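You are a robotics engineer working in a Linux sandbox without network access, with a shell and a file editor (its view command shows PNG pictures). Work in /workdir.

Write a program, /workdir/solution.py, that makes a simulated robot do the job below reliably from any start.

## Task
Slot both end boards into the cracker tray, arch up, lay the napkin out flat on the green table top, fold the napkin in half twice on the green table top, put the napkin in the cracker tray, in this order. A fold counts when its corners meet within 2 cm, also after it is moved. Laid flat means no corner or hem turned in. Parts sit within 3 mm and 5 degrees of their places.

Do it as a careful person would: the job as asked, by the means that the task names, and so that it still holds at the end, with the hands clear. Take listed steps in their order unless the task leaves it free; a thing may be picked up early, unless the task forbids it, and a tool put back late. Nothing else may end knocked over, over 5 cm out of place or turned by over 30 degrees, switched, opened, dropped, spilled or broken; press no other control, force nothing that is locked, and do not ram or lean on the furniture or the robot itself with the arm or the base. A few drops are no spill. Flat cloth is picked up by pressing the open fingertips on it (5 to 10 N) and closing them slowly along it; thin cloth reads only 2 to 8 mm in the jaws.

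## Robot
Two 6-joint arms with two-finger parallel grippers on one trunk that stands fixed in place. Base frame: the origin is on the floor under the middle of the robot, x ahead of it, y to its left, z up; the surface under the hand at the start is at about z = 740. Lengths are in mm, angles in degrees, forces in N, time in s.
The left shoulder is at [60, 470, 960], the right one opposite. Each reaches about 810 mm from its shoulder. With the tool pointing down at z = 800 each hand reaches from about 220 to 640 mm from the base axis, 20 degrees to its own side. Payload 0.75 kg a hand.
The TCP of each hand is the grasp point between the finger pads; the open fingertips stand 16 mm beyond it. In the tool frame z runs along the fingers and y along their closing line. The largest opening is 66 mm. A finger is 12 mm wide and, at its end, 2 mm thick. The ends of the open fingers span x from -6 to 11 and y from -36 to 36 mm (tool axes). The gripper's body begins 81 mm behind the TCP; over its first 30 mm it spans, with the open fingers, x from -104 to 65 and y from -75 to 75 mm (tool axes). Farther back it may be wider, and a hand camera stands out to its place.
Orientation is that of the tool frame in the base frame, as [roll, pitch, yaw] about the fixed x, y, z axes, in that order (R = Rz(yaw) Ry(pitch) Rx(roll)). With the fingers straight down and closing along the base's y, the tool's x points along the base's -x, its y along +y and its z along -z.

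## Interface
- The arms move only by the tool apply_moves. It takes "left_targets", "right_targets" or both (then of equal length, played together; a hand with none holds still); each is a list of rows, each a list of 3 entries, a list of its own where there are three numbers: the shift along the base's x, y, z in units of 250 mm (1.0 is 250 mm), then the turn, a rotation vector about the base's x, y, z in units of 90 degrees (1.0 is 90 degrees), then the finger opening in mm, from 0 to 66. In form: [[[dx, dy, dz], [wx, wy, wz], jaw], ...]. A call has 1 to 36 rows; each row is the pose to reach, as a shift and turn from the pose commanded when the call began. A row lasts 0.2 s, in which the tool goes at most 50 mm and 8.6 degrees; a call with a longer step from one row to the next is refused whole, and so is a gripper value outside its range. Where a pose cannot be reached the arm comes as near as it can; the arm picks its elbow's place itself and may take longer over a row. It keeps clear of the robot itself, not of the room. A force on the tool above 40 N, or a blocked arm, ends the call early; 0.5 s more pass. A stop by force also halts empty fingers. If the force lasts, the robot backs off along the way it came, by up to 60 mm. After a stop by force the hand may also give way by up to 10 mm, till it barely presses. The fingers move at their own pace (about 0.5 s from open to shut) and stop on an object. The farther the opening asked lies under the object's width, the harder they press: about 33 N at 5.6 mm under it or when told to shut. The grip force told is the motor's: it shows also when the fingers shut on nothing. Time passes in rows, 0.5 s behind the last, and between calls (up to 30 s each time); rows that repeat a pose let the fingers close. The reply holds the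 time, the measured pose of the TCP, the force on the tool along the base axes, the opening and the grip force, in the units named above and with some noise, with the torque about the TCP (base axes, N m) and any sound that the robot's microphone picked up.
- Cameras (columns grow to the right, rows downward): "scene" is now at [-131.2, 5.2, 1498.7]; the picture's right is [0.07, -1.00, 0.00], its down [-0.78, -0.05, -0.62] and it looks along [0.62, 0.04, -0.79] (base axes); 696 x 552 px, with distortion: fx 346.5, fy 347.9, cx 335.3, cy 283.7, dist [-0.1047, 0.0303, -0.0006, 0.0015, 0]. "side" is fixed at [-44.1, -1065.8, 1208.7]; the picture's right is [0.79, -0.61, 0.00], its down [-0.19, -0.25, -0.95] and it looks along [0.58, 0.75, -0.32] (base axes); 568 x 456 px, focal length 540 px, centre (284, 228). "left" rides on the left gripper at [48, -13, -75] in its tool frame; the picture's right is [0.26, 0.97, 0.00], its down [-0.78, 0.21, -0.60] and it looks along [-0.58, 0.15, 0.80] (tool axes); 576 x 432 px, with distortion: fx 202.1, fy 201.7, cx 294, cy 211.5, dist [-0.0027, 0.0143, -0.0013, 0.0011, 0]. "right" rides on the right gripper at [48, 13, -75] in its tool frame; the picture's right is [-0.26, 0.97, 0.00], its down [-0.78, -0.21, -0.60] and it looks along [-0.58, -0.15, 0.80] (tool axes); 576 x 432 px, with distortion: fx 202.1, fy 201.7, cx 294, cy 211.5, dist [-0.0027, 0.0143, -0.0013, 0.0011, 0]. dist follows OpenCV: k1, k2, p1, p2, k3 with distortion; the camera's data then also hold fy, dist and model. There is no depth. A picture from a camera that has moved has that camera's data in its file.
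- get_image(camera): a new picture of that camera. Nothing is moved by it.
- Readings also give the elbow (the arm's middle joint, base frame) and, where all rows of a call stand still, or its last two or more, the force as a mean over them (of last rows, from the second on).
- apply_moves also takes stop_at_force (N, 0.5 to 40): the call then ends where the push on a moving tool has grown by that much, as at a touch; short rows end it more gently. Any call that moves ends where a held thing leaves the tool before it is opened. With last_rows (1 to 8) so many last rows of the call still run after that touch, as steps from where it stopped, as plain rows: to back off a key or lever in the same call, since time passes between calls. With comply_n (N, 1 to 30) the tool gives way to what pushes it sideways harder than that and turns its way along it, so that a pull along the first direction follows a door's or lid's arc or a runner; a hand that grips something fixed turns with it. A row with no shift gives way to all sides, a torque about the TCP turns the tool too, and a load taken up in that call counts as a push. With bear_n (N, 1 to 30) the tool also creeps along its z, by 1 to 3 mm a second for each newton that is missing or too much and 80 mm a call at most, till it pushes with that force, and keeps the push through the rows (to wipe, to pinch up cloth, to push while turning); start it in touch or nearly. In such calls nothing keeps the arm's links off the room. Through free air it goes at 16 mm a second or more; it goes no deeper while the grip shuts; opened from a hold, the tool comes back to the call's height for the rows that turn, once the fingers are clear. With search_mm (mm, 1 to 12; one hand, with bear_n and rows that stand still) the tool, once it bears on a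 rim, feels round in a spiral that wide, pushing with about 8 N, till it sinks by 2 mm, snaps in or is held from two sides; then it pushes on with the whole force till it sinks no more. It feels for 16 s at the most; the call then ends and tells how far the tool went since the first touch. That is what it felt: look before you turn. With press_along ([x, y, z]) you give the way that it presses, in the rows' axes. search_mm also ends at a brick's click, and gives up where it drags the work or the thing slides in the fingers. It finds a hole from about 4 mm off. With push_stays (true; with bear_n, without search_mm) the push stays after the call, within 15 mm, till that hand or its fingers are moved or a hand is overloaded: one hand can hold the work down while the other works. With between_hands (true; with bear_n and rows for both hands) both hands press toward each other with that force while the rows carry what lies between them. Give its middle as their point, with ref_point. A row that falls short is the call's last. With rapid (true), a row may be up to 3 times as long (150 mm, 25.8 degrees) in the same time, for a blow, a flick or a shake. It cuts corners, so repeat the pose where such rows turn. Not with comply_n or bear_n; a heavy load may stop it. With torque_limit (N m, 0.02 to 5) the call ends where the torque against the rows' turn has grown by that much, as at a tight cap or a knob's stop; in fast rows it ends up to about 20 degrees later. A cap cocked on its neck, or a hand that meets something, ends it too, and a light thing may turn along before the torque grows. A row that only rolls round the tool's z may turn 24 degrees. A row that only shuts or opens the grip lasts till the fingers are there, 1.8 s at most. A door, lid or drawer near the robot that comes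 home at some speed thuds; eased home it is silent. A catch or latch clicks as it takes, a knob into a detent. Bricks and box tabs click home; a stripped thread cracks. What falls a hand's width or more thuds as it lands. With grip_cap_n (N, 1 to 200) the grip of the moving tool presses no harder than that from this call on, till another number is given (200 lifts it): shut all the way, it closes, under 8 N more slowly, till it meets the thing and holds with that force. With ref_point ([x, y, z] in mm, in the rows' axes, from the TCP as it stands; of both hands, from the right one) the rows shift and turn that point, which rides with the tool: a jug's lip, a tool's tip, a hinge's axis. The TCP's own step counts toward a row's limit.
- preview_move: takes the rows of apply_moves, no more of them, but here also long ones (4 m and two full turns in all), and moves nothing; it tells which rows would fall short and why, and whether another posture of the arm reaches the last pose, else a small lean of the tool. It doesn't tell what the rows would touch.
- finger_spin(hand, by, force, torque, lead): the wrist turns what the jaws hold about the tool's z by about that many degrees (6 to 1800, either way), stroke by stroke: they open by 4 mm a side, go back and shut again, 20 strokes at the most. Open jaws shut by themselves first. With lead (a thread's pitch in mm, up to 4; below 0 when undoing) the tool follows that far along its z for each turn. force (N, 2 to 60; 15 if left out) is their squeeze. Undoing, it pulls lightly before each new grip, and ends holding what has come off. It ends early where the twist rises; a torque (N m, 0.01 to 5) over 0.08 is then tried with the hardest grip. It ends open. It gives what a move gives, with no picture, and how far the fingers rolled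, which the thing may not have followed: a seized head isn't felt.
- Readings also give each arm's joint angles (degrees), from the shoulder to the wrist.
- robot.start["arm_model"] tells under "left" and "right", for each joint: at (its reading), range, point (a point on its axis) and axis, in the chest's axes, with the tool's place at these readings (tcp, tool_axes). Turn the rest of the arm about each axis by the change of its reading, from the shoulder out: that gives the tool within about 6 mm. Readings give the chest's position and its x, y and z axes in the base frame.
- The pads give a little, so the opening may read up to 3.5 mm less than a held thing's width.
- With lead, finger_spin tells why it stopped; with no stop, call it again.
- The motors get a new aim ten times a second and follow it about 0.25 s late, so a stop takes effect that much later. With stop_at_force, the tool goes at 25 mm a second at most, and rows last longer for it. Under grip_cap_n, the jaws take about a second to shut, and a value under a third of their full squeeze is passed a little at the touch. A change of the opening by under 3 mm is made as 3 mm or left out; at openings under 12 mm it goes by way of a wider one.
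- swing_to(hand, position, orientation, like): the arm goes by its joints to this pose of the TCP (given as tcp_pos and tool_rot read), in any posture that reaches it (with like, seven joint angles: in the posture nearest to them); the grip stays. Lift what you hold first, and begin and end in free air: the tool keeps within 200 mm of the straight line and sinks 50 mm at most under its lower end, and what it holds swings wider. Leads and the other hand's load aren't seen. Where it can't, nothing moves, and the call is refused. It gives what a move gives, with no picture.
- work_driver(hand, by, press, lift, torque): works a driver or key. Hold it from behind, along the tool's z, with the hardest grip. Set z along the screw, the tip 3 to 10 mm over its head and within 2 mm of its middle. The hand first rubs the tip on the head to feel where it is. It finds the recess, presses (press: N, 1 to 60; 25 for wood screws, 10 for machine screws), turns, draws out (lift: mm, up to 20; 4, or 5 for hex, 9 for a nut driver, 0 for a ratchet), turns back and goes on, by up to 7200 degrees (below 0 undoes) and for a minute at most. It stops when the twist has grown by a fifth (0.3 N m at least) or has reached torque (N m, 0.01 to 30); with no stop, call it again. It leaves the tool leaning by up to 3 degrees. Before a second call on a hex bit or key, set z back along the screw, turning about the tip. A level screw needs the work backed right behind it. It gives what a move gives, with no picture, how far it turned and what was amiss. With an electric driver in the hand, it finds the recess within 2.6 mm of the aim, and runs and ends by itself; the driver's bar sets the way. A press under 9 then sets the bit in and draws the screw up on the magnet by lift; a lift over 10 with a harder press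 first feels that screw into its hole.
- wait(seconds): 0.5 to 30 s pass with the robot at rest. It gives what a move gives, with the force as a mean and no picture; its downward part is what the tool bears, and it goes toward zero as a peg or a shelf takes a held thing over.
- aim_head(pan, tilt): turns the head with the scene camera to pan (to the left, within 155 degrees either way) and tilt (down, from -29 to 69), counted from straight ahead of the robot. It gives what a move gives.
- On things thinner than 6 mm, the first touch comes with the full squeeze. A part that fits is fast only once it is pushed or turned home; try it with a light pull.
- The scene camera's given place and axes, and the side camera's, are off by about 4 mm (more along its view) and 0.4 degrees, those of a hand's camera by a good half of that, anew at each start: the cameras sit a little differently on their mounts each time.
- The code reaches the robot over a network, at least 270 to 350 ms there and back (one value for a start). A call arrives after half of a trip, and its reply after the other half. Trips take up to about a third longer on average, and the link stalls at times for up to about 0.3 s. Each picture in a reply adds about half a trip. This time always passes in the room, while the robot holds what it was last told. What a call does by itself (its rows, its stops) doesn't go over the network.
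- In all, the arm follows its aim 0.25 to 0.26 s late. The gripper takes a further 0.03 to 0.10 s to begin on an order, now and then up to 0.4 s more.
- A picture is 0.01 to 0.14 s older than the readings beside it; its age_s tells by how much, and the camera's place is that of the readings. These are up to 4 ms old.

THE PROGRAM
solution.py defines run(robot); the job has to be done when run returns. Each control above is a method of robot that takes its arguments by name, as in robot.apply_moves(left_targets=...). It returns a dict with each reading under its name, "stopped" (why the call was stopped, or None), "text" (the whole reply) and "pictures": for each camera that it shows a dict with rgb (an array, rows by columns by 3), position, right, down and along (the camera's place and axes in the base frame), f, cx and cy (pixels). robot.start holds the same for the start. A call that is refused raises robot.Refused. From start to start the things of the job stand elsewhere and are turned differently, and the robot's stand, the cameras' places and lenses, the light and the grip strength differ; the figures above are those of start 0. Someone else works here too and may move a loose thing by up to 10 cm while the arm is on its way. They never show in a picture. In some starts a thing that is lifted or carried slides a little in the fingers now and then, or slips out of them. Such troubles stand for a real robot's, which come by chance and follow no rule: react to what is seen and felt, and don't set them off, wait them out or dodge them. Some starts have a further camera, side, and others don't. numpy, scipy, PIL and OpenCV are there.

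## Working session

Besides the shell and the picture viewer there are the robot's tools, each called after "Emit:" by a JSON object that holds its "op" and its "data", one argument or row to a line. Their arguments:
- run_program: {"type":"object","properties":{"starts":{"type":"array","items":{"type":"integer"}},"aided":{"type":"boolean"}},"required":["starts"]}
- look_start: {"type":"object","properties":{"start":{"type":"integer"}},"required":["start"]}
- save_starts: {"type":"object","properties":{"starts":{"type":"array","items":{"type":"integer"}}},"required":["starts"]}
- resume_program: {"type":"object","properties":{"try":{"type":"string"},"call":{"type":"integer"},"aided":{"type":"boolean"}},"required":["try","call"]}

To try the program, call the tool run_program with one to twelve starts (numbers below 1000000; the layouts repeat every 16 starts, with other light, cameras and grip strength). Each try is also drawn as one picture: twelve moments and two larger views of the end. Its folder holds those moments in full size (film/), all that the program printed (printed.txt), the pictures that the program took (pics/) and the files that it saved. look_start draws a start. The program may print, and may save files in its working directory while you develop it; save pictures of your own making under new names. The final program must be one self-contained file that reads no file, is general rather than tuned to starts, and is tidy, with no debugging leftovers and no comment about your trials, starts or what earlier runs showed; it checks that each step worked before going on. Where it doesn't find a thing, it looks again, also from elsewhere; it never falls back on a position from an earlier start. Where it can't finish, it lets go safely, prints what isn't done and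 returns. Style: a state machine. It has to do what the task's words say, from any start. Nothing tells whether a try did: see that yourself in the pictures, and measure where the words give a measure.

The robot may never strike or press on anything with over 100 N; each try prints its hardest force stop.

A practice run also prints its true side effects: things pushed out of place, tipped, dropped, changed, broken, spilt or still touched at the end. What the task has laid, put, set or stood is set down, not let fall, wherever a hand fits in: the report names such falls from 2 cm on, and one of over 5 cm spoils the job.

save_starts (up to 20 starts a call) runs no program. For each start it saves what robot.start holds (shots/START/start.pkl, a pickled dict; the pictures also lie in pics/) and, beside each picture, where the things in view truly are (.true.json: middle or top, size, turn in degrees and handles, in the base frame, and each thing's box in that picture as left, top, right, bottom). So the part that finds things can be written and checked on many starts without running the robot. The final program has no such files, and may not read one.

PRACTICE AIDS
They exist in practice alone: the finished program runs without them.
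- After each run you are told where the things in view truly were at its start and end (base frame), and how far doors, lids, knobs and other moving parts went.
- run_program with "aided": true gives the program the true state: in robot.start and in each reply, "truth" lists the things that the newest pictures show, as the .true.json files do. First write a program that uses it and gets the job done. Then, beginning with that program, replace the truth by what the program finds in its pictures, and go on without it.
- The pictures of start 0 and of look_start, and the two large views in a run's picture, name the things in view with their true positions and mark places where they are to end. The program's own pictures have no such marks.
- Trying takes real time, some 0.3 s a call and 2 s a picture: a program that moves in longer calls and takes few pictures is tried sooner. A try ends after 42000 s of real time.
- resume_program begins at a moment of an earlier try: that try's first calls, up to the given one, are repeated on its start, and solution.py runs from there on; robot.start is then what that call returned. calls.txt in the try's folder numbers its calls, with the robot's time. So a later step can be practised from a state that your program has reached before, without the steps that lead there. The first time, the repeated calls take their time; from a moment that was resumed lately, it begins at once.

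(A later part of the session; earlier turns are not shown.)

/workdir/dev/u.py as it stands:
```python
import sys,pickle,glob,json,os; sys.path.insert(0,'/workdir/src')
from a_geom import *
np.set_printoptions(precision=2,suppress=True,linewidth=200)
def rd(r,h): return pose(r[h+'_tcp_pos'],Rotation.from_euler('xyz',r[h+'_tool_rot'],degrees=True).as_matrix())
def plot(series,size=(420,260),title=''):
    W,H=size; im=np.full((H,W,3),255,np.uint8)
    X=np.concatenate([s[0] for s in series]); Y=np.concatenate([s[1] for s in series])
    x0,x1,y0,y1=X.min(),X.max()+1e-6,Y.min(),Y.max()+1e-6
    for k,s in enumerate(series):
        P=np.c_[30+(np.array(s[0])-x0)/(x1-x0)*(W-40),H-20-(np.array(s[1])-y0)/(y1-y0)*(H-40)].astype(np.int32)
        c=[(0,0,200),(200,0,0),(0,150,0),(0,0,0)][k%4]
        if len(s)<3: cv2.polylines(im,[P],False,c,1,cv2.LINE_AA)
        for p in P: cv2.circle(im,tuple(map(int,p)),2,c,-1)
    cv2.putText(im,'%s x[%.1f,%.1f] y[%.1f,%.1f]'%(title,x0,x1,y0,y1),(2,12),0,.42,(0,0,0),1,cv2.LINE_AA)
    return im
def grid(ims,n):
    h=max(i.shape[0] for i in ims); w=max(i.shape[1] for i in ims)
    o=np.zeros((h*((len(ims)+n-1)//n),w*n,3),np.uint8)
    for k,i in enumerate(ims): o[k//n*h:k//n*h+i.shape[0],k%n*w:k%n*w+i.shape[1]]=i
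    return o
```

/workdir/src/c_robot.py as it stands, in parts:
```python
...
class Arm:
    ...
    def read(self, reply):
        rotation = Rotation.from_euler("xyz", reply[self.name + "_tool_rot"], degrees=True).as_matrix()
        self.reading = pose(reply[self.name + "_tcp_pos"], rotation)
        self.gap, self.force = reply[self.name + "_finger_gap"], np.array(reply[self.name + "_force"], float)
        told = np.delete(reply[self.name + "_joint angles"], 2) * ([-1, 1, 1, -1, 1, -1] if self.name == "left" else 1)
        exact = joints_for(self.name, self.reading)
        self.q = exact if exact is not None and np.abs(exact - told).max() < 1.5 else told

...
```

```bash
cd /workdir; cat dev/harness.py dev/trace.py dev/e43.py dev/v.py dev/fv.py; cat runs/061_start43/dev.txt | cut -c1-260
```

```text
# ================= dev harness (not part of the final program)
import pickle, time, traceback, os, sys
np.set_printoptions(precision=1, suppress=True, linewidth=200)
def _strip(r):
    r = dict(r)
    if r.get("pictures"): r["pictures"] = {k: {a: b for a, b in p.items() if a != "rgb"} for k, p in r["pictures"].items()}
    return r
class Recorder:
    def __init__(s, robot):
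        s._r, s.start, s.Refused = robot, robot.start, robot.Refused
        s.log = [("start", {}, _strip(robot.start), 0)]; s.truth = robot.start.get("truth"); s.t0 = time.time(); s.time = robot.start.get("time", 0)
        s.out = open("dev.txt", "w")
    def __getattr__(s, name):
        def f(**k):
            t = time.time()
            try: r = getattr(s._r, name)(**k)
            except s.Refused as e:
                s.log.append((name, k, {"refused": str(e)}, time.time() - t)); s.note("REFUSED", name, str(e)[:300]); raise
            s.log.append((name, k, _strip(r), time.time() - t))
            if r.get("truth"): s.truth = r["truth"]
            s.time = r.get("time", s.time)
            if r.get("stopped"): s.note("  stopped:", str(r["stopped"])[:200])
            for l in r.get("text", "").split("\n"):
                if "reach" in l or "sound" in l or "heard" in l: s.note("  text:", l[:200])
            return r
        return f
    def thing(s, name): return [t for t in s.truth or [] if t["name"] == name and "centre" in t]
    def note(s, *a):
        print("[%d t%.0f r%.0f]" % (len(s.log) - 1, s.time, time.time() - s.t0), *a, file=s.out); s.out.flush()
    def save(s): pickle.dump(s.log, open("log.pkl", "wb"))
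R = None
def note(*a): R.note(*a)
def keep(rig, extra=None):
    pickle.dump(dict(head=rig.head_error, extra=extra, arms={a.name: (a.offsets, a.mount, a.side, a.jaw) for a in (rig.left, rig.right)}), open("state_%d.pkl" % (len(R.log) - 1), "wb"))
    R.note("kept state")
def restore(rig, path):
    d = pickle.load(open(path, "rb")); rig.head_error = d["head"]; rig.head_doubt=(1.0,0.12)
    for a in (rig.left, rig.right): a.offsets, a.mount, a.side, a.jaw = d["arms"][a.name]
    return d["extra"]
def run(robot):
    global R
    R = Recorder(robot)
    try: experiment(R)
    except Exception:
        R.note(traceback.format_exc()); print(traceback.format_exc()[-150:])
    finally:
        R.save(); print("calls", len(R.log) - 1, "sim %.0f real %.0f" % (R.time, time.time() - R.t0))
def safe(f,*a,**k):
    try: f(*a,**k)
    except Exception as e: note('HOOK FAILED',repr(e))
def wrapm(owner,name,after=None,before=None):
    f=getattr(owner,name) if not isinstance(owner,dict) else owner[name]
    def g(*a,**k):
        if before: safe(before,*a,**k)
        try: r=f(*a,**k)
        except Setback as e:
            note('SETBACK in',name,e); raise
        if after: safe(after,r,*a,**k)
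        return r
    if isinstance(owner,dict): owner[name]=g
    else: setattr(owner,name,g)
def tb():
    return [(t['name'][:5],t['centre'],t['yaw'],t['tilt']) for n in ('cracker tray','end board') for t in R.thing(n)]
def keepjob(J):
    d=dict(head=J.rig.head_error,arms={a.name:(a.offsets,a.mount,a.side,a.jaw) for a in (J.left,J.right)},floor=(J.left.floor,J.right.floor),
      tray=None if J.tray is None else J.tray[0].frame.world,extra=None if J.tray is None else J.tray[0].frame.world,grip=J.joiner.grip,
      vars={k:v for k,v in vars(J).items() if k not in('rig','arms','left','right','joiner','hands','tray','table','cloth','plan')})
    try: pickle.dump(d,open('state_%d.pkl'%(len(R.log)-1),'wb'))
    except Exception as e: note('keep failed',e)
    R.save()
def restorejob(J,path):
    d=pickle.load(open(path,'rb')); restore(J.rig,path); vars(J).update(d.get('vars',{}))
    J.tray=tray_bodies(d['extra'],J.seated); J.joiner.grip=d.get('grip'); J.left.floor,J.right.floor=d.get('floor',(0,0))
def trace_states():
    for n in STATES:
        wrapm(Job,n,before=lambda J,n=n:(note('=====',n),keepjob(J)))
def watch_after(r,J,shots,free,others=()):
    held=[b for b in free if b.frame.parent is shots[0].hand]
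    D=inverse(J.drift)@J.arm.pose
    note('watch',(r*100).round().tolist(),'drift',D[:3,3]-J.arm.pose[:3,3],turn_vector(J.drift[:3,:3].T))
    note('   fit',[(b.frame.world[:3,3].round(1).tolist(),round(yaw_of(b.frame.world),1)) for b in free],[b.frame.play.change for b in held],'true',tb())
wrapm(Joiner,'measure',watch_after)
wrapm(Joiner,'go',lambda r,J,path,**k:note('go err',(inverse(J.drift)@J.arm.pose)[:3,3]-path[-1][:3,3],turn_vector((inverse(J.drift)@J.arm.pose)[:3,:3]@path[-1][:3,:3].T),'F',J.arm.force,'gap',J.arm.gap))
wrapm(Joiner,'take',lambda r,J,*a:note('took gap',J.arm.gap,'F',J.arm.force,J.grip[:3,3],tb()))
wrapm(Joiner,'pull',lambda r,J,*a:note('pulled',tb()))
wrapm(Joiner,'lift',lambda r,J,*a:note('lifted',J.arm.gap,tb()))
wrapm(Joiner,'seat',lambda r,J,*a:note('seated',tb()))
wrapm(globals(),'plan_pull',lambda r,*a:note('plan pull',r[0][1,3],yaw_of(r[0])))
wrapm(globals(),'calibrate',lambda r,rig,sc,views,t:note('calib',len(views),r[:3,3],yaw_of(r),rig.left.offsets,rig.right.offsets,tb()))
trace_states()
def nap():
    n=R.thing('napkin')
    return (n[0]['own_corners'],'top',n[0]['top_z'],'open',n[0]['lies_open']) if n else ('unseen',)
def naps():
    n=R.thing('napkin')
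    if not n: return 'unseen'
    C=np.array(n[0]['own_corners']); D=spatial.distance.pdist(C)
    return ' '.join('(%d,%d,%d)'%(c[0],c[1],c[2]-740) for c in C)+' top %d open %.2f d %s'%(n[0]['top_z']-740,n[0]['lies_open'],np.sort(D).round().astype(int))
def st(arms): return ' '.join('%s tip %s F %s gap %.1f fl %.1f'%(a.name[0],a.tip.round(),a.force.round(),a.gap,a.floor) for a in arms)
def view_after(r,J):
    c=J.cloth; note('VIEW',naps(),'stowed',J.table.stowed is not None,'near',J.table.near)
    if c is not None: note('   cloth',c.corners[:,:2].round().astype(int).tolist(),'len',c.lengths.round(),'blunt',c.blunt.round(),'rag',c.ragged.round(),'area %.2f skew %.0f flaws %.1f'%(c.share,c.skew,c.flaws(J.table.near)))
wrapm(Job,'view_napkin',view_after)
wrapm(Hands,'pinch',lambda r,H,poses,*a:note('pinch',st(poses),naps()))
wrapm(Hands,'follow',lambda r,H,paths,*a,**k:note('follow',st(paths),naps()))
wrapm(Hands,'release',lambda r,H,arms,*a,**k:note('released',naps()))
wrapm(Hands,'draw',lambda r,H,paths,*a,**k:note('drawn',naps()))
wrapm(Hands,'unpinch',lambda r,H,arms,*a,**k:note('unpinched',naps()))
wrapm(Hands,'stretch',lambda r,H,a,b:(note('stretched',st([a,b]),'span %.0f'%np.linalg.norm(a.tip-b.tip)),H.rig.look()))
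def posenote(poses): return ' '.join('%s %s yaw %.0f lean %.0f%s'%(a.name[0],tip_of(T)[:2].round(),tool_yaw(T),math.degrees(math.acos(min(-T[2,2],1))),' askew'*bool(askew(T))) for a,T in poses.items())
wrapm(Hands,'take',before=lambda H,poses,*a,**k:note('take',posenote(poses)))
wrapm(Hands,'draw',before=lambda H,S:note('stroke',*['%s by %s'%(posenote({a:T}),d[:2].round()) for a,(T,d) in S.items()]))
def laynote(lay): return 'end %s line %d travel %s run %d'%(lay.end[:2],lay.line,lay.travel[:2],lay.run)
wrapm(globals(),'plan_opening',lambda r,t,p,h,way:note('lay',laynote(r[0]),'FLIP' if r[0].way!=way else '',posenote({a:P[-1] for a,P in r[1].items()})))
wrapm(globals(),'plan_fold',lambda r,*a:note('lay',r and laynote(r[1])))
wrapm(Cloth,'edges',lambda r,*a:note('edges',[(round(float(c),1),a[:2].astype(int).tolist(),b[:2].astype(int).tolist()) for c,a,b in r[:3]]))
wrapm(Job,'inspect',lambda r,J:note('END',naps(),tb()))
wrapm(Hands,'lay_out',lambda r,H,paths,*a:note('laid out',naps()))
wrapm(Hands,'bear',lambda r,H,rows,f:note('  bear',f,*['%s tip %s tilt %.1f gap %.1f'%(a.name[0],a.tip.round(1),tilt_of(a.pose),a.gap) for a in rows]))
wrapm(globals(),'find_corner',lambda r,s,c,o:note('corner',c,'->',r,'out',o[:2]))
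wrapm(Hands,'twist',lambda r,H,*a:note('twisted',naps()),before=lambda H,a,A,B:note('twist',posenote({a:A}),posenote({a:B})))
wrapm(Hands,'bite',lambda r,H,arm,*a:H.rig.look(arm))
CAP=6000
def experiment(R):
    J=Job(R); state='orient'; seq=''
    while state!='done':
        if time.time()-R.t0>CAP and state in('hang','drag','smooth','retrieve'): seq+='$'; break
        seq+={'spread':'','check_fold':'','set_down':'!','smooth':'m','stow':'T','fold':'F','fetch_board':'b','seat_board':'','orient':'','count_boards':'?'}.get(state,state[0])
        state=J.step(state)
    keepjob(J); print(seq,J.steps_done,naps()[-62:])
from u import *
import re
for f in sorted(glob.glob('/workdir/src/[b-y]_*.py')): exec(compile(open(f).read(),f,'exec'))
def draw(shot,bodies,others=(),k=2,crop=None):
    im=cv2.resize(shot.rgb[:,:,::-1].astype(np.uint8),None,fx=k,fy=k,interpolation=cv2.INTER_CUBIC)
    for c in cv2.findContours(shot.hidden,cv2.RETR_LIST,cv2.CHAIN_APPROX_NONE)[0]: cv2.polylines(im,[c*k],True,(255,128,0),1)
    A=[]
    for b in bodies:
        e=Edges(shot,b,list(bodies)+list(others))
        if not len(e.at): continue
        e.seek_edge(1.5); A.append(e.at)
        for p,w,m in zip(e.at,e.weight/e.density,e.misses()):
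            cv2.circle(im,tuple(np.round(((p+.5)*k-.5)*16).astype(int)),14,(255,255,0) if w>.3 and abs(m)<.8 else (0,0,255),-1,cv2.LINE_AA,4)
    if crop and A:
        A=np.vstack(A); a=np.maximum((A.min(0)-crop)*k,0).astype(int); b=((A.max(0)+crop)*k).astype(int); im=im[a[1]:b[1],a[0]:b[0]]
    return im
class Fake:
    class Refused(Exception): pass
    def __init__(s,start): s.start=start
    def get_image(s,camera): return {'pictures':s.start['pictures']}
def start_rig(s): return Rig(Fake(pickle.load(open(f'/workdir/shots/{s}/start.pkl','rb'))))
def start_truth(s): return json.load(open(f'/workdir/shots/{s}/pics/000_scene.true.json'))['things']
def load_log(run):
    d=glob.glob(f'/workdir/runs/{run}*')[0] if not os.path.isdir(run) else run
    L=pickle.load(open(d+'/log.pkl','rb')); files=sorted(glob.glob(d+'/pics/*.png'))
    by={}
    for f in files: by.setdefault(os.path.basename(f)[:-4].split('_')[1],[]).append(f)
    for cam,fs in by.items():
        ents=[e[2]['pictures'][cam] for e in L if cam in (e[2].get('pictures') or {})]
        for p,f in zip(ents[::-1],fs[::-1]): p['rgb']=cv2.imread(f)[:,:,::-1].copy(); p['file']=f
    return L
class Replay:
    class Refused(Exception): pass
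    def __init__(s,L,at=0):
        s.L=L; s.k=at
        s.start=[e[2] for e in L[:at+1] if 'left_tcp_pos' in e[2]][-1]; s.truth=L[at][2].get('truth')
    def thing(s, name): return [t for t in s.truth or [] if t["name"] == name and "centre" in t]
    def __getattr__(s,name):
        def f(**k):
            s.k+=1; n,_,r,_=s.L[s.k]
            assert n==name,(s.k,n,name)
            if 'refused' in r: raise s.Refused(r['refused'])
            if r.get('truth'): s.truth=r['truth']
            return r
        return f
def restore(rig, path):
    d = pickle.load(open(path, "rb")); rig.head_error = d["head"]; rig.head_doubt=(1.0,0.12)
    for a in (rig.left, rig.right): a.offsets, a.mount, a.side, a.jaw = d["arms"][a.name]
    return d["extra"]
def shot_at(L,k,state=None,**kw):
    g=Rig(Replay(L,k-1))
    if state: restore(g,state)
    cam=L[k][1]['camera']
    return g,g.look(None if cam=='scene' else getattr(g,cam),**kw)
# top-down views of the napkin at the views that follow a given state: fv.py RUN state starts...
from v import *
import sys
run,state=sys.argv[1:3]; ims=[]; W=int(os.environ.get('W',150)); PX=int(os.environ.get('PX',370))
for s in sys.argv[3:]:
    L=load_log('%s_start%s'%(run,s)); t=open('/workdir/runs/%s_start%s/dev.txt'%(run,s)).read().split('\n'); on=False; n=0
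    st=sorted(glob.glob('/workdir/runs/%s_start%s/state_*.pkl'%(run,s)),key=lambda f:int(f[:-4].split('_')[-1]))[-1]
    for l in t:
        if '===== '+state in l: on=True
        if on and ' VIEW (' in l:
            on=False; k=int(l[1:l.index(' ')]); C=np.array([[float(x) for x in m.split(',')] for m in re.findall(r'\(([-\d,]+)\)',l)])
            g,sh=shot_at(L,k,st); m=np.array([x for x in L[k][2]['truth'] if x['name']=='napkin'][0]['centre'][:2])
            u,v=np.meshgrid(np.linspace(W,-W,PX),np.linspace(W,-W,PX),indexing='ij')
            P=np.c_[(m[0]+u).ravel(),(m[1]+v).ravel(),np.full(u.size,743.)]
            im=cv2.remap(sh.rgb,*sh.pixels(P).reshape(PX,PX,2).astype(np.float32).transpose(2,0,1),cv2.INTER_CUBIC)[:,:,::-1].clip(0,255).astype(np.uint8).copy()
            for c in C: cv2.circle(im,(int((W-c[1]+m[1])/2/W*PX),int((W-c[0]+m[0])/2/W*PX)),3,(0,0,255),1)
            cv2.putText(im,'%s@%d'%(s,k),(3,14),0,.5,(255,255,255)); ims.append(im); n+=1
            if n>=int(os.environ.get('N',1)): break
R=1500//PX; ims+=[ims[0]*0]*(-len(ims)%R)
cv2.imwrite('/workdir/v/a.png',np.vstack([np.hstack(ims[k:k+R]) for k in range(0,len(ims),R)]))
[0 t0 r0] ===== orient
[16 t34 r125] calib 7 [ 395.5 -272.2  740. ] 86.65364699962274 [ 0.2  0.   0.  -0.9  0.8 -1.7] [ 0.5 -0.  -0.  -1.8  1.7 -1.6] [('crack', [401.0, -270.0, 761.0], -93.0, 0), ('end b', [621.0, -233.0, 775.0], -120.0, 0), ('end b', [659.0, -255.0, 775.0], -120.0,
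[16 t34 r125] ===== fetch_board
[20 t44 r155] watch [[59.0, 85.0, 73.0], [88.0, 93.0, 77.0]] drift [ 0.3 -0.3  1.1] [-0.2 -0.2  0.1]
[20 t44 r155]    fit [([634.5, -245.7, 740.0], -120.2), ([615.4, -234.5, 746.0], -120.2), ([653.5, -257.0, 746.0], -120.3)] [] true [('crack', [401.0, -270.0, 761.0], -93.0, 0), ('end b', [621.0, -233.0, 775.0], -120.0, 0), ('end b', [659.0, -255.0, 775.0], -1
[21 t47 r160] go err [ 0.2 -1.1  0.2] [ 0.1 -0.3 -0.2] F [ 0.3 -0.3  2. ] gap 30.0
[23 t50 r166] took gap 9.1 F [-5.8 -2.3  0.9] [ 4.4  0.  43.3] [('crack', [401.0, -270.0, 761.0], -93.0, 0), ('end b', [621.0, -233.0, 775.0], -120.0, 0), ('end b', [659.0, -255.0, 775.0], -120.0, 0)]
[23 t50 r166] plan pull 0.0 0.0
[25 t53 r178] lifted 9.1 [('crack', [401.0, -270.0, 761.0], -93.0, 0), ('end b', [621.0, -231.0, 859.0], -120.0, 1), ('end b', [659.0, -255.0, 775.0], -120.0, 0)]
[25 t53 r178] ===== seat_board
[28 t57 r197] watch [[24.0, 84.0], [69.0, 90.0]] drift [ 0.8 -0.2  0.9] [ 0.1 -0.3  0.1]
[28 t57 r197]    fit [([395.6, -272.0, 740.0], 86.5), ([281.8, -266.3, 799.2], -93.0)] [array([ 0.1,  0. , -0.2,  0. ,  0.3,  0.1])] true [('crack', [401.0, -270.0, 761.0], -93.0, 0), ('end b', [286.0, -265.0, 828.0], -93.0, 0), ('end b', [659.0, -255.0, 775.0
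[29 t59 r203] go err [ 0.4  0.4 -0.3] [0.2 0.3 0.2] F [-1.6 -2.6 -0.8] gap 9.1
[32 t65 r224] go err [ 0.3 -1.9 -1.2] [-0.3 -0.2 -0.3] F [1.5 1.2 2.1] gap 9.1
[33 t66 r231] go err [ 0.2 -0.5 -0. ] [ 0.2 -0.1 -0.2] F [0.1 0.2 1.5] gap 9.1
[36 t68 r247] watch [[75.0, 65.0], [68.0, 94.0]] drift [ 0.4 -0.4  1.5] [-0.1 -0.3 -0.4]
[36 t68 r247]    fit [([395.9, -271.2, 740.0], 86.4), ([279.9, -263.0, 747.9], -93.6)] [array([ 0.4,  0.2,  0.4,  0.1, -0.7,  0.2])] true [('crack', [400.0, -270.0, 761.0], -93.0, 0), ('end b', [284.0, -262.0, 777.0], -93.0, 0), ('end b', [659.0, -255.0, 775.0
[38 t72 r257] seated [('crack', [400.0, -270.0, 761.0], -93.0, 0), ('end b', [284.0, -262.0, 777.0], -93.0, 0), ('end b', [659.0, -255.0, 775.0], -120.0, 0)]
[38 t72 r257] ===== fetch_board
[43 t86 r298] watch [[76.0, 93.0], [99.0, 77.0]] drift [ 0.2 -0.3  0.9] [-0.3 -0.2 -0.1]
< truncated lines 227-258 >
...,-52,313) (426,182,360) top 392 open 0.13 d [240 259 271 289 353 388]
[79 t167 r772]   stopped: stopped in row 12 (left hand): the force on the tool changed by as much as was asked; the commanded pose now lies on the row's line, as far along as the tool got
[79 t167 r772] stretched l tip [ 412.  190. 1114.] F [-5.  2. -4.] gap 1.9 fl 0.5 r tip [ 404.  -23. 1119.] F [-0.  0. -1.] gap 2.1 fl -0.2 span 213
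[80 t167 r777] lay end [610.  50.] line 90 travel [1. 0.] run 410  l [575. 155.] yaw -74 lean 18 r [575. -55.] yaw -121 lean 30
[81 t171 r821] follow l tip [ 204.  153. 1036.] F [ 3. -5.  1.] gap 1.9 fl 0.5 r tip [ 206.  -55. 1025.] F [2. 7. 2.] gap 2.1 fl -0.2 (232,201,14) (180,-94,-18) (250,-68,227) (206,178,281) top 314 open 0.12 d [256 256 269 301 344 405]
[82 t176 r879] follow l tip [539. 151. 764.] F [-4.  2.  3.] gap 1.9 fl 0.5 r tip [541. -57. 762.] F [-5. -3.  2.] gap 2.1 fl -0.2 (275,210,1) (247,-125,1) (520,-70,1) (546,176,10) top 40 open 0.83 d [248 273 278 336 372 424]
[83 t178 r906] follow l tip [537. 156. 746.] F [-4.  3.  3.] gap 1.9 fl 0.5 r tip [535. -53. 744.] F [-7. -4.  2.] gap 2.1 fl -0.2 (273,211,1) (247,-125,1) (518,-69,1) (551,180,1) top 25 open 0.84 d [251 277 280 337 372 431]
[84 t179 r923]   bear 4 l tip [537.2 155.5 745.1] tilt -0.2 gap 1.9 r tip [535.6 -51.7 743.9] tilt -0.0 gap 2.1
[85 t182 r952]   bear 4 l tip [574.3 152.9 744.7] tilt 4.9 gap 35.7 r tip [575.4 -52.1 745.3] tilt 4.9 gap 35.7
[86 t184 r965] laid out (281,206,1) (257,-131,1) (554,-68,1) (609,177,1) top 24 open 0.93 d [251 304 329 338 387 468]
[86 t184 r965] ===== spread
[88 t189 r982] VIEW (281,206,1) (257,-131,1) (554,-68,1) (609,177,1) top 24 open 0.93 d [251 304 329 338 387 468] stowed False near 242.0
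[88 t189 r982]    cloth [[255, -132], [597, -156], [611, 173], [279, 206]] len [343. 330. 334. 339.] blunt [ 1. 44.  6.  2.] rag [27. 24.  3.  2.] area 0.95 skew -14 flaws 4.4
[88 t189 r982] ===== smooth
[88 t189 r983] stroke l [596. 160.] yaw 153 lean 27 by [30. 15.] r [ 589. -101.] yaw -145 lean 27 askew by [ 23. -46.]
[92 t200 r1020]   bear 4 l tip [597.5 158.  743.6] tilt -0.1 gap 12.0 r tip [ 590.5 -100.   746.5] tilt -18.8 gap 12.0
[94 t204 r1045] drawn (295,218,1) (271,-122,1) (574,-66,1) (640,188,2) top 22 open 0.96 d [262 308 341 346 398 482]
[94 t204 r1045] ===== spread
[96 t209 r1059] VIEW (295,218,1) (271,-122,1) (574,-66,1) (640,188,2) top 22 open 0.96 d [262 308 341 346 398 482] stowed False near 242.0
[96 t209 r1059]    cloth [[270, -123], [605, -154], [639, 185], [294, 218]] len [336. 341. 346. 341.] blunt [ 0. 44.  2.  2.] rag [28. 23.  2.  3.] area 0.98 skew -5 flaws 4.4
[96 t209 r1059] ===== smooth
[96 t209 r1060] stroke l [307. 202.] yaw 133 lean 0 by [-15.   2.] r [ 284. -110.] yaw -82 lean 0 by [-18.  -5.]
[100 t220 r1095]   bear 4 l tip [309.2 200.8 741.2] tilt 0.3 gap 12.0 r tip [ 284.3 -109.1  740.9] tilt -0.2 gap 12.2
[102 t223 r1116] drawn (284,220,1) (257,-124,1) (570,-71,1) (629,185,1) top 21 open 0.96 d [263 317 345 347 408 484]
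[102 t223 r1116] ===== spread
[104 t229 r1134] VIEW (284,220,1) (257,-124,1) (570,-71,1) (629,185,1) top 21 open 0.96 d [263 317 345 347 408 484] stowed False near 242.0
[104 t229 r1134]    cloth [[257, -125], [593, -155], [627, 181], [284, 220]] len [338. 339. 345. 346.] blunt [ 1. 43.  2.  2.] rag [32. 18.  2.  3.] area 0.99 skew -6 flaws 4.3
[104 t229 r1134] ===== hang
[104 t229 r1134] edges [(0.6, [284, 218], [254, -124]), (0.8, [625, 179], [284, 218]), (4.7, [254, -124], [604, -106])]
[104 t229 r1134] take l [320. 200.] yaw 85 lean 0 r [ 294. -118.] yaw -95 lean 5
[108 t240 r1165]   bear 12.0 l tip [320.4 199.1 740.8] tilt 0.2 gap 46.0 r tip [ 299.8 -110.1  741.2] tilt -0.8 gap 46.4
[109 t246 r1232]   bear 12.0 l tip [324.7 196.1 740.8] tilt 0.4 gap 6.8 r tip [ 303.4 -108.8  741.1] tilt 0.2 gap 5.1
[109 t246 r1232] pinch l tip [325. 196. 741.] F [-4.  3. 13.] gap 6.8 fl 0.3 r tip [ 303. -109.  741.] F [-1. -3. 14.] gap 5.1 fl 0.3 (309,214,0) (274,-112,1) (558,-76,1) (614,183,1) top 22 open 0.86 d [265 286 307 328 382 450]
[110 t248 r1255] follow l tip [324. 194. 758.] F [-0. -1. -3.] gap 1.9 fl 0.3 r tip [ 305. -107.  759.] F [-1. -0. -3.] gap 1.9 fl 0.3 (317,209,5) (279,-95,1) (556,-77,1) (613,181,1) top 34 open 0.84 d [264 278 297 306 373 433]
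[111 t253 r1313] follow l tip [ 418.  214. 1112.] F [-6.  4. -4.] gap 1.9 fl 0.3 r tip [ 418.  -91. 1110.] F [-5. -8. -6.] gap 1.9 fl 0.3 (410,228,359) (412,-77,337) (408,-116,95) (413,216,76) top 388 open 0.12 d [245 283 306 333 392 434]
[111 t253 r1313] stretched l tip [ 418.  214. 1112.] F [-6.  4. -4.] gap 1.9 fl 0.3 r tip [ 418.  -91. 1110.] F [-5. -8. -6.] gap 1.9 fl 0.3 span 305
[112 t253 r1318] lay end [270.  62.] line 90 travel [-1.  0.] run 360  l [305. 214.] yaw 89 lean 0 r [305. -90.] yaw -92 lean 0
[113 t257 r1365] follow l tip [ 631.  211. 1043.] F [-9.  5. -4.] gap 1.7 fl 0.3 r tip [ 633.  -91. 1043.] F [-0.  0.  2.] gap 1.9 fl 0.3 (630,225,287) (624,-70,276) (650,-131,38) (622,207,12) top 324 open 0.11 d [247 276 295 340 383 435]
[114 t262 r1425] follow l tip [341. 216. 758.] F [-1.  1.  1.] gap 1.9 fl 0.3 r tip [339. -90. 759.] F [-2. -2.  2.] gap 1.9 fl 0.3 (331,228,10) (316,-79,1) (613,-134,1) (637,209,2) top 34 open 0.85 d [302 307 307 344 431 459]
[115 t264 r1453] follow l tip [344. 213. 743.] F [ 4. -3. -3.] gap 1.9 fl 0.3 r tip [345. -86. 746.] F [ 4.  6. -3.] gap 1.9 fl 0.3 (334,226,1) (314,-72,1) (611,-135,1) (636,209,2) top 23 open 0.86 d [299 302 304 345 427 455]
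[116 t265 r1469]   bear 4 l tip [346.1 212.2 743.4] tilt -0.1 gap 1.9 r tip [345.8 -84.5 745.3] tilt 0.1 gap 1.9
[117 t268 r1499]   bear 4 l tip [313.2 210.2 742.9] tilt 6.2 gap 35.3 r tip [314.6 -87.1 742.7] tilt -6.0 gap 35.3
[118 t269 r1513] laid out (283,225,1) (270,-67,1) (595,-144,1) (629,200,2) top 18 open 0.92 d [292 334 346 347 447 483]
[118 t269 r1513] ===== spread
[120 t274 r1528] VIEW (283,225,1) (270,-67,1) (595,-144,1) (629,200,2) top 18 open 0.92 d [292 334 346 347 447 483] stowed False near 242.0
[120 t274 r1528]    cloth [[285, -109], [592, -148], [627, 198], [310, 228]] len [310. 348. 318. 338.] blunt [11.  5.  3.  3.] rag [13.  4.  4. 27.] area 0.94 skew -11 flaws 3.8
[120 t274 r1528] ===== smooth
[120 t274 r1530] stroke l [ 306. -101.] yaw 153 lean 18 askew by [-36. -10.] r [ 583. -127.] yaw -108 lean 27 askew by [14. -7.]
[124 t286 r1575]   bear 4 l tip [ 308.9 -104.8  747.1] tilt -12.5 gap 12.0 r tip [ 583.7 -127.1  745.4] tilt -27.1 gap 11.8
[126 t289 r1602] drawn (285,223,1) (261,-108,1) (601,-145,1) (627,199,1) top 17 open 0.95 d [332 342 343 345 478 485]
[126 t289 r1602] ===== spread
[128 t295 r1618] VIEW (285,223,1) (261,-108,1) (601,-145,1) (627,199,1) top 17 open 0.95 d [332 342 343 345 478 485] stowed False near 242.0
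[128 t295 r1618]    cloth [[265, -115], [596, -148], [624, 197], [287, 230]] len [332. 346. 339. 346.] blunt [4. 2. 2. 7.] rag [ 3.  3.  5. 26.] area 0.96 skew -13 flaws 3.3
[128 t295 r1618] ===== smooth
[128 t295 r1620] stroke l [299. 210.] yaw 133 lean 0 by [-9.  0.] r [275. -98.] yaw -80 lean 0 by [ -9. -14.]
[132 t306 r1655]   bear 4 l tip [300.  207.9 741.4] tilt -0.0 gap 12.0 r tip [273.6 -97.3 740.9] tilt 0.2 gap 12.0
[134 t309 r1679] drawn (277,222,1) (255,-114,1) (601,-146,1) (623,197,1) top 17 open 0.98 d [337 344 347 347 482 490]
[134 t309 r1679] ===== spread
[136 t315 r1696] VIEW (277,222,1) (255,-114,1) (601,-146,1) (623,197,1) top 17 open 0.98 d [337 344 347 347 482 490] stowed False near 242.0
[136 t315 r1696]    cloth [[258, -122], [596, -148], [620, 195], [278, 225]] len [340. 345. 343. 348.] blunt [4. 2. 2. 4.] rag [ 2.  3.  3. 30.] area 0.99 skew -9 flaws 3.7
[136 t315 r1696] ===== hang
[136 t315 r1697] edges [(0.5, [596, -144], [619, 192]), (1.4, [619, 192], [275, 219]), (1.4, [254, -116], [596, -144])]
[136 t315 r1697] take l [579. 177.] yaw -94 lean 15 r [ 562. -118.] yaw -109 lean 15
[140 t326 r1747]   bear 12.0 l tip [585.  174.4 743. ] tilt -1.1 gap 46.2 r tip [ 563.1 -116.6  742.3] tilt -0.3 gap 46.0
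[141 t332 r1840]   bear 12.0 l tip [589.2 172.3 742.1] tilt -0.4 gap 3.6 r tip [ 569.1 -113.5  742.2] tilt -0.3 gap 1.7
[141 t332 r1840] pinch l tip [589. 172. 742.] F [-4.  1. 14.] gap 3.6 fl 0.2 r tip [ 569. -113.  742.] F [-5. -3. 13.] gap 1.7 fl 0.2 (305,221,1) (285,-123,1) (583,-130,0) (609,193,1) top 18 open 0.93 d [298 305 324 345 448 453]
[142 t334 r1860] follow l tip [590. 173. 759.] F [ 5. -2. -3.] gap 1.9 fl 0.2 r tip [ 570. -114.  760.] F [-0. -0. -3.] gap 1.7 fl 0.2 (305,221,1) (285,-123,1) (581,-130,6) (603,195,1) top 34 open 0.91 d [296 299 326 345 447 450]
[143 t339 r1917] follow l tip [ 418.  205. 1110.] F [ 6. -4.  4.] gap 1.9 fl 0.2 r tip [ 417.  -79. 1111.] F [-6. -7. -6.] gap 1.7 fl 0.2 (417,243,78) (413,-102,72) (433,-95,361) (432,231,360) top 389 open 0.13 d [283 290 326 345 441 441]
[143 t339 r1917] stretched l tip [ 418.  205. 1110.] F [ 6. -4.  4.] gap 1.9 fl 0.2 r tip [ 417.  -79. 1111.] F [-6. -7. -6.] gap 1.7 fl 0.2 span 283
[144 t339 r1923] lay end [610.  62.] line 90 travel [1. 0.] run 410  l [575. 203.] yaw -90 lean 12 r [575. -79.] yaw -122 lean 24
[145 t343 r1968] follow l tip [ 202.  200. 1042.] F [ 2. -3.  2.] gap 1.9 fl 0.2 r tip [ 199.  -78. 1041.] F [ 0.  2. -0.] gap 1.7 fl 0.2 (228,236,10) (204,-106,7) (212,-97,294) (215,226,290) top 321 open 0.13 d [280 287 323 343 436 438]
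[146 t348 r2028] follow l tip [538. 203. 761.] F [-4.  3.  2.] gap 1.9 fl 0.2 r tip [545. -80. 762.] F [-6. -4.  2.] gap 1.7 fl 0.2 (249,225,1) (263,-122,1) (562,-95,11) (557,229,18) top 39 open 0.90 d [300 308 324 347 448 458]
[147 t350 r2056] follow l tip [537. 202. 745.] F [-6.  4.  1.] gap 1.9 fl 0.2 r tip [535. -77. 744.] F [-6. -4.  4.] gap 1.7 fl 0.2 (250,225,1) (264,-122,1) (554,-95,0) (557,225,1) top 22 open 0.89 d [291 307 320 347 441 454]
[148 t352 r2068]   bear 4 l tip [537.6 201.6 744.1] tilt -0.8 gap 1.9 r tip [535.3 -76.3 743.9] tilt -0.1 gap 1.7
[149 t354 r2093]   bear 4 l tip [573.9 201.1 743.8] tilt 4.9 gap 35.7 r tip [574.  -74.2 744.8] tilt 4.7 gap 35.5
[150 t356 r2106] laid out (262,232,1) (264,-115,1) (602,-107,1) (609,227,1) top 9 open 1.00 d [334 338 347 347 480 486]
[150 t356 r2106] ===== spread
[152 t361 r2133] VIEW (262,232,1) (264,-115,1) (602,-107,1) (609,227,1) top 9 open 1.00 d [334 338 347 347 480 486] stowed False near 242.0
[152 t361 r2133]    cloth [[260, -118], [600, -113], [605, 225], [258, 232]] len [340. 338. 347. 351.] blunt [3. 7. 1. 3.] rag [5. 8. 1. 2.] area 1.02 skew 1 flaws 1.0
[152 t361 r2133] ===== fold
[152 t361 r2134] lay end [310. 122.] line 90 travel [-1.  0.] run 225
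[152 t361 r2134] take l [432. 210.] yaw -90 lean 5 r [ 430. -103.] yaw -90 lean 0
[156 t373 r2187]   bear 12.0 l tip [434.4 209.4 741.6] tilt -0.8 gap 46.4 r tip [434.6 -98.5 741.2] tilt -0.7 gap 46.0
[157 t375 r2222]   bear 12.0 l tip [440.9 206.  741.1] tilt -0.2 gap 2.1 r tip [437.9 -96.5 741. ] tilt -0.0 gap 2.1
[157 t375 r2222] pinch l tip [441. 206. 741.] F [-4.  2. 14.] gap 2.1 fl 0.1 r tip [438. -97. 741.] F [-2. -2. 13.] gap 2.1 fl 0.3 (290,233,1) (290,-115,1) (572,-126,1) (595,218,1) top 18 open 0.88 d [282 305 345 348 452 457]
[158 t377 r2239] follow l tip [442. 205. 759.] F [ 0. -1. -3.] gap 1.9 fl 0.1 r tip [441. -94. 759.] F [-0.  0. -4.] gap 1.9 fl 0.3 (294,234,1) (295,-114,1) (570,-126,1) (595,217,1) top 36 open 0.85 d [275 301 344 348 447 454]
[159 t381 r2276] follow l tip [533. 277. 908.] F [-6.  1.  0.] gap 1.9 fl 0.1 r tip [531. -36. 903.] F [-8. -6. -1.] gap 2.1 fl 0.3 (539,295,10) (525,-49,17) (547,-50,16) (548,290,14) top 184 open 0.07 d [ 11  22 340 340 344 345]
[160 t384 r2317] follow l tip [311. 280. 746.] F [ 1. -1.  5.] gap 1.9 fl 0.1 r tip [313. -32. 753.] F [ 3.  6. -2.] gap 2.1 fl 0.3 (467,300,1) (462,-48,1) (461,-51,1) (470,295,3) top 29 open 0.47 d [  3   6 343 346 348 351]
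[162 t388 r2349] released (467,300,1) (463,-47,1) (461,-50,1) (469,295,3) top 23 open 0.49 d [  4   6 342 345 347 350]
[164 t401 r2515] follow l tip [333. -17. 803.] F [  5. -10.  -2.] gap 1.9 fl 0.1 (472,-31,3) (463,-46,1) (461,-50,1) (463,-30,2) top 79 open 0.26 d [ 4  9 16 18 20 22]
[165 t403 r2541] follow l tip [317. -32. 747.] F [ 5. -9. -3.] gap 1.9 fl 0.1 (477,-36,3) (463,-46,1) (461,-50,1) (469,-36,2) top 25 open 0.27 d [ 4  8 12 16 17 21]
[167 t406 r2568] released (477,-37,3) (463,-46,1) (461,-50,1) (468,-35,3) top 22 open 0.27 d [ 4  9 12 17 17 21]
[167 t406 r2568] ===== check_fold
[169 t412 r2584] VIEW (477,-37,3) (463,-46,1) (461,-50,1) (468,-35,3) top 22 open 0.27 d [ 4  9 12 17 17 21] stowed False near 242.0
[169 t412 r2584]    cloth [[289, -49], [474, -51], [471, 123], [297, 124]] len [186. 174. 174. 173.] blunt [ 5. 12.  1.  4.] rag [ 5. 11.  2.  1.] area 0.27 skew 2 flaws 24.3
[169 t412 r2584] ===== aim
[169 t412 r2584] twist l [383.  37.] yaw 90 lean 0 l [383.  37.] yaw 35 lean 0
[173 t423 r2626]   bear 4 l tip [384.4  34.1 742.2] tilt 0.3 gap 65.9
[174 t424 r2648]   bear 4 l tip [384.3  34.1 742.2] tilt 0.0 gap 65.9
[176 t428 r2711] twisted (397,-80,3) (393,-76,1) (389,-78,1) (404,-72,3) top 20 open 0.26 d [ 4  6  8 11 12 16]
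[176 t428 r2711] ===== check_fold
[178 t435 r2729] VIEW (397,-80,3) (393,-76,1) (389,-78,1) (404,-72,3) top 20 open 0.26 d [ 4  6  8 11 12 16] stowed False near 242.0
[178 t435 r2729]    cloth [[261, 37], [392, -84], [514, 44], [385, 161]] len [178. 177. 175. 175.] blunt [4. 4. 1. 3.] rag [2. 6. 1. 2.] area 0.27 skew 8 flaws 24.4
[178 t435 r2729] ===== stow
[180 t441 r2743] corner [391.9 -83.8 742.3] -> [390.1 -84.3 742.3] out [ 0. -1.]
[183 t446 r2761]   bear 6 r tip [389.1 -65.2 739.9] tilt -0.0 gap 65.5
[184 t447 r2768]   bear 12.0 r tip [389.1 -65.2 739.8] tilt -0.0 gap 65.5
[185 t449 r2787]   bear 12.0 r tip [389.4 -60.6 739.6] tilt -0.1 gap 3.4
[185 t449 r2787] pinch r tip [389. -61. 740.] F [-5. -7. 14.] gap 3.4 fl -0.9 (394,-67,8) (396,-65,0) (395,-65,1) (394,-63,1) top 25 open 0.25 d [1 2 3 7 8 8]
[186 t450 r2803] follow r tip [393. -53. 766.] F [-0. -0. -3.] gap 1.7 fl -0.9 (399,-59,36) (399,-58,26) (399,-58,26) (399,-56,27) top 47 open 0.25 d [ 0  2  2  9 10 10]
[189 t456 r2909] follow r tip [ 430. -318.  815.] F [-4. -1.  1.] gap 1.7 fl -0.9 (438,-321,86) (438,-321,75) (438,-321,76) (437,-319,76) top 93 open 0.22 d [ 1  2  2 10 10 11]
[190 t458 r2942] follow r tip [ 468. -351.  751.] F [-4. -0.  3.] gap 1.7 fl -0.9 (475,-353,23) (476,-353,13) (476,-353,13) (475,-352,14) top 33 open 0.24 d [ 0  2  2  9 10 10]
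[192 t461 r2977] released (476,-362,17) (472,-360,9) (474,-358,9) (477,-358,11) top 31 open 0.25 d [3 4 6 7 9 9]
[192 t461 r2977] ===== inspect
[194 t468 r2997] VIEW (476,-362,17) (472,-360,9) (474,-358,9) (477,-358,11) top 31 open 0.25 d [3 4 6 7 9 9] stowed True near 242.0
[194 t468 r2997] END (476,-362,17) (472,-360,9) (474,-358,9) (477,-358,11) top 31 open 0.25 d [3 4 6 7 9 9] [('crack', [401.0, -269.0, 761.0], -93.0, 0), ('end b', [285.0, -262.0, 777.0], -93.0, 0), ('end b', [518.0, -274.0, 777.0], -93.0, 0)]
```

```bash
cd /workdir; cat > dev/ff.py <<'E'
import sys,re,glob
run=sys.argv[1]
for s in sys.argv[2:]:
    t=open('/workdir/runs/%s_start%s/dev.txt'%(run,s)).read().split('\n'); on=False; last=''
    for i,l in enumerate(t):
        if ' VIEW ' in l: last=l; lc=t[i+1]
        if '===== fold' in l:
            on=True; print('#',s,re.sub(r' stowed.*','',last[last.index('VIEW')+5:]), lc[lc.index('len'):]); continue
        if on and '=====' in l: on=False
        if on and 'bear' not in l and ' lay end' not in l:
            l=re.sub(r'F \[[^\]]*\] ','',l); l=re.sub(r' fl [-\d.]+','',l); l=re.sub(r'\[(\d+) t\d+ r\d+\]',r'\1',l); l=re.sub(r' open [\d.]+','',l); l=re.sub(r'\. +',' ',l).replace('tip ','').replace('.]',']').replace('[ ','[')
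            l=re.sub(r' (2|3|4)\d\d (2|3|4)\d\d (3|4)\d\d (3|4)\d\d\]',']',l)
            print('  ',l[:150])
E
python3 dev/ff.py 061 32 35 39 40 41 45 47 | grep -v released
```

```text
# 32 (261,227,1) (251,-119,2) (596,-130,5) (608,214,1) top 6 open 1.00 d [344 345 346 347 488 490] len [346. 346. 344. 347.] blunt [1. 1. 1. 2.] rag [1. 3. 1. 2.] area 1.04 skew -6 flaws 0.8
   139 take l [434 206] yaw -91 lean 5 r [428 -109] yaw -91 lean 0
   144 pinch l [444 200 743] gap 4.4 r [435 -105 743] gap 2.2 (288,227,1) (280,-121,2) (581,-131,7) (592,215,1) top 18 d [301 304]
   145 follow l [448 199 761] gap 1.9 r [435 -105 757] gap 2.2 (296,230,1) (279,-118,2) (581,-131,7) (592,215,1) top 36 d [296 302]
   146 follow l [525 268 909] gap 1.9 r [523 -48 910] gap 2.2 (525,284,12) (518,-61,15) (530,-65,16) (525,281,12) top 187 d [ 3  13]
   147 follow l [301 267 748] gap 1.9 r [301 -46 749] gap 2.2 (453,286,1) (455,-60,1) (455,-63,6) (456,284,2) top 24 d [ 4   6]
   151 follow l [322 -31 807] gap 1.9 (454,-54,7) (453,-62,1) (453,-65,7) (440,-49,4) top 80 d [7 10 11 15 19 21]
   152 follow l [307 -50 754] gap 1.9 (453,-67,7) (449,-66,1) (449,-69,6) (433,-57,3) top 29 d [5  6  7 18 20 23]
# 35 (250,232,9) (593,251,1) (607,-95,1) (266,-108,5) top 9 open 1.00 d [340 341 344 346 484 486] len [344. 344. 345. 346.] blunt [3. 2. 3. 6.] rag [3. 2. 2. 6.] area 1.03 skew -4 flaws 1.3
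   270 take l [429 222] yaw -88 lean 5 r [442 -97] yaw -88 lean 10
   275 pinch l [437 217 740] gap 2.4 r [448 -89 743] gap 8.6 (279,240,10) (582,249,1) (592,-99,1) (290,-102,3) top 20 d [302 303]
   276 follow l [437 217 758] gap 2.4 r [453 -83 768] gap 2.0 (281,241,9) (581,250,1) (597,-96,1) (299,-102,5) top 42 d [298 300]
   277 follow l [532 296 905] gap 2.4 r [535 -25 910] gap 2.0 (509,310,16) (521,316,16) (552,-25,15) (505,-18,16) top 184 d [13  48]
   278 follow l [311 293 744] gap 2.4 r [311 -24 753] gap 2.0 (458,311,1) (459,316,1) (462,-31,1) (453,-32,2) top 27 d [ 5   9]
   282 follow l [334 -10 805] gap 2.4 (463,-20,13) (463,-25,8) (461,-30,1) (453,-30,1) top 82 d [7  8  9 13 16 19]
   283 follow l [315 -24 747] gap 2.2 (463,-20,15) (464,-27,7) (462,-30,1) (454,-30,1) top 23 d [7  8 11 12 17 19]
# 39 (655,199,1) (312,196,2) (312,-144,1) (637,-123,1) top 16 open 0.98 d [323 326 340 343 455 485] len [345. 343. 343. 344.] blunt [ 8. 13.  2.  4.] rag [ 3. 10.  1.  6.] area 1.02 skew 11 flaws 1.3
   120 take l [483 181] yaw -91 lean 5 r [478 -132] yaw -91 lean 0
   125 pinch l [487 180 742] gap 2.0 r [487 -128 746] gap 2.0 (638,205,1) (334,194,2) (339,-147,1) (632,-132,1) top 17 d [293 304]
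   126 follow l [486 180 757] gap 2.0 r [490 -125 767] gap 2.0 (638,205,1) (334,194,2) (341,-148,1) (633,-134,1) top 38 d [292 304]
   127 follow l [613 237 912] gap 2.0 r [554 -70 916] gap 2.0 (630,252,18) (622,246,18) (555,-87,23) (560,-77,34) top 190 d [10  16]
   128 follow l [389 274 747] gap 2.0 r [331 -33 751] gap 2.0 (545,266,1) (541,260,1) (478,-76,2) (480,-69,2) top 24 d [ 7   7]
   132 follow l [351 -20 802] gap 2.0 (463,-81,10) (480,-63,6) (477,-76,1) (477,-71,2) top 77 d [5  9 14 17 19 25]
   133 follow l [339 -33 750] gap 2.0 (461,-92,4) (480,-74,6) (477,-79,1) (477,-75,2) top 26 d [4  5  8 21 23 26]
# 40 (606,238,1) (271,240,1) (279,-102,1) (607,-100,3) top 13 open 0.97 d [328 335 338 342 472 478] len [341. 337. 348. 343.] blunt [10. 11. 11.  4.] rag [5. 9. 3. 8.] area 1.00 skew 4 flaws 1.1
   128 take l [449 221] yaw -91 lean 5 r [444 -82] yaw -91 lean 5
   133 pinch l [453 219 742] gap 5.4 r [453 -76 742] gap 2.4 (595,249,1) (295,241,1) (304,-103,1) (601,-98,3) top 18 d [297 300]
   134 follow l [454 218 762] gap 2.0 r [455 -74 762] gap 2.4 (595,248,1) (298,241,1) (304,-103,1) (600,-99,3) top 39 d [296 297]
   135 follow l [593 300 906] gap 2.0 r [591 -7 901] gap 2.4 (593,320,13) (587,316,12) (603,-7,15) (609,-25,13) top 181 d [ 7  19]
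   136 follow l [374 297 748] gap 2.0 r [371 -7 751] gap 2.4 (522,317,2) (516,316,1) (512,-29,4) (519,-29,8) top 26 d [ 6   8]
   140 follow l [390 6 802] gap 1.7 (499,-44,4) (519,-17,4) (511,-30,2) (519,-30,5) top 77 d [9 13 15 19 24 34]
   141 follow l [377 -7 750] gap 1.7 (497,-52,1) (518,-29,4) (512,-31,1) (519,-33,3) top 27 d [4  7  8 26 29 31]
# 40 (248,-97,1) (571,-55,1) (562,270,8) (242,231,0) top 10 open 0.99 d [322 325 326 328 436 483] len [340. 342. 340. 344.] blunt [ 2. 13.  2. 14.] rag [3. 7. 3. 3.] area 1.01 skew 2 flaws 1.5
   248 take l [401 239] yaw -86 lean 10 r [421 -72] yaw -86 lean 0
   253 pinch l [409 236 743] gap 2.0 r [426 -67 741] gap 7.5 (273,-99,1) (556,-58,1) (551,270,10) (266,233,0) top 20 d [286 288]
   254 follow l [411 236 762] gap 2.0 r [430 -62 764] gap 2.0 (277,-97,1) (556,-57,1) (550,270,9) (269,234,0) top 40 d [282 283]
   255 follow l [584 302 909] gap 2.0 r [582 -11 902] gap 1.7 (565,-27,13) (569,-11,25) (592,320,19) (587,307,24) top 184 d [15  20]
   256 follow l [363 303 744] gap 2.0 r [366 -6 755] gap 1.7 (497,-31,1) (493,-5,2) (510,320,12) (508,313,9) top 30 d [ 8  26]
   260 follow l [383 9 806] gap 2.0 (494,-34,1) (492,-8,1) (497,-38,4) (510,-6,1) top 80 d [6 18 26 31 32 35]
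   261 follow l [372 -5 750] gap 2.0 (495,-36,1) (492,-10,1) (498,-43,1) (510,-7,1) top 26 d [8 18 26 33 34 38]
# 41 (238,210,1) (246,-109,3) (582,-122,11) (585,221,1) top 16 open 0.97 d [319 336 343 347 473 478] len [335. 346. 345. 334.] blunt [10.  4.  3.  3.] rag [8. 3. 1. 9.] area 0.99 skew -14 flaws 1.1
   186 take l [410 197] yaw -88 lean 10 r [423 -112] yaw -88 lean 0
   191 pinch l [418 191 741] gap 3.1 r [427 -106 744] gap 8.1 (268,222,1) (268,-125,2) (568,-130,8) (574,213,1) top 18 d [300 306]
   192 follow l [422 189 761] gap 1.8 r [429 -104 761] gap 1.8 (279,225,1) (267,-121,2) (572,-128,9) (574,213,1) top 37 d [295 305]
   193 follow l [501 252 905] gap 1.8 r [501 -59 903] gap 1.8 (508,275,10) (490,-64,7) (501,-77,24) (512,265,9) top 182 d [11  24]
   194 follow l [282 252 746] gap 1.8 r [281 -54 755] gap 1.8 (437,276,1) (435,-68,1) (425,-77,8) (444,265,2) top 24 d [13  15]
   198 follow l [302 -38 804] gap 1.8 (438,-72,3) (425,-88,1) (414,-96,8) (427,-63,2) top 80 d [14 15 21 25 34 36]
   199 follow l [287 -56 749] gap 1.8 (432,-83,3) (416,-94,1) (405,-102,8) (418,-73,2) top 27 d [15 17 20 21 32 33]
# 45 (228,273,1) (247,-57,1) (574,-65,1) (566,269,1) top 9 open 0.98 d [327 331 334 338 456 484] len [349. 339. 345. 349.] blunt [15.  8.  1.  8.] rag [4. 4. 3. 4.] area 1.03 skew -16 flaws 1.5
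   210 take l [393 247] yaw -88 lean 5 r [401 -66] yaw -88 lean 0
   215 pinch l [405 241 744] gap 3.6 r [408 -61 743] gap 2.2 (266,280,1) (277,-52,1) (562,-73,1) (556,272,1) top 20 d [286 290]
   216 follow l [405 241 762] gap 2.4 r [410 -58 762] gap 2.2 (274,284,1) (278,-47,1) (562,-72,1) (555,272,1) top 38 d [281 285]
   217 follow l [504 302 910] gap 2.4 r [502 -12 906] gap 2.2 (505,338,23) (508,3,27) (498,-12,16) (508,323,13) top 186 d [18  21]
   218 follow l [281 302 746] gap 2.4 r [280 -10 752] gap 2.2 (414,340,1) (419,8,2) (438,-13,1) (426,330,2) top 25 d [16  28]
   222 follow l [301 6 809] gap 2.4 (425,-18,2) (419,10,1) (435,-13,1) (423,-16,1) top 86 d [3 11 12 26 28 29]
   223 follow l [287 -11 752] gap 2.4 (423,-29,1) (416,8,1) (431,-16,1) (418,-26,1) top 29 d [6 15 16 28 34 38]
# 47 (314,345,1) (650,270,1) (582,-61,1) (246,18,1) top 13 open 0.99 d [334 338 344 345 476 486] len [346. 341. 344. 349.] blunt [11.  6.  9.  3.] rag [6. 2. 2. 3.] area 1.03 skew -15 flaws 1.1
   202 take l [485 298] yaw -100 lean 0 r [428 -6] yaw -88 lean 10
   207 pinch l [491 295 745] gap 6.2 r [434 1 743] gap 6.2 (342,347,1) (636,272,1) (563,-65,1) (268,11,1) top 19 d [303 305]
   208 follow l [492 294 762] gap 1.9 r [436 2 761] gap 1.9 (342,346,1) (637,268,1) (555,-67,1) (275,10,1) top 34 d [290 305]
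   209 follow l [512 372 905] gap 1.6 r [506 63 904] gap 1.9 (500,384,6) (513,367,8) (513,25,26) (478,61,11) top 177 d [21  52]
   210 follow l [293 376 748] gap 1.6 r [293 65 749] gap 1.9 (438,386,1) (441,368,2) (417,25,1) (421,44,1) top 22 d [18  19]
   214 follow l [314 80 809] gap 1.6 (443,66,1) (424,60,5) (413,26,1) (419,46,1) top 84 d [15 20 21 31 36 50]
   215 follow l [299 64 752] gap 1.6 (435,55,1) (416,50,4) (409,21,1) (415,41,1) top 33 d [10 20 21 24 30 43]
```

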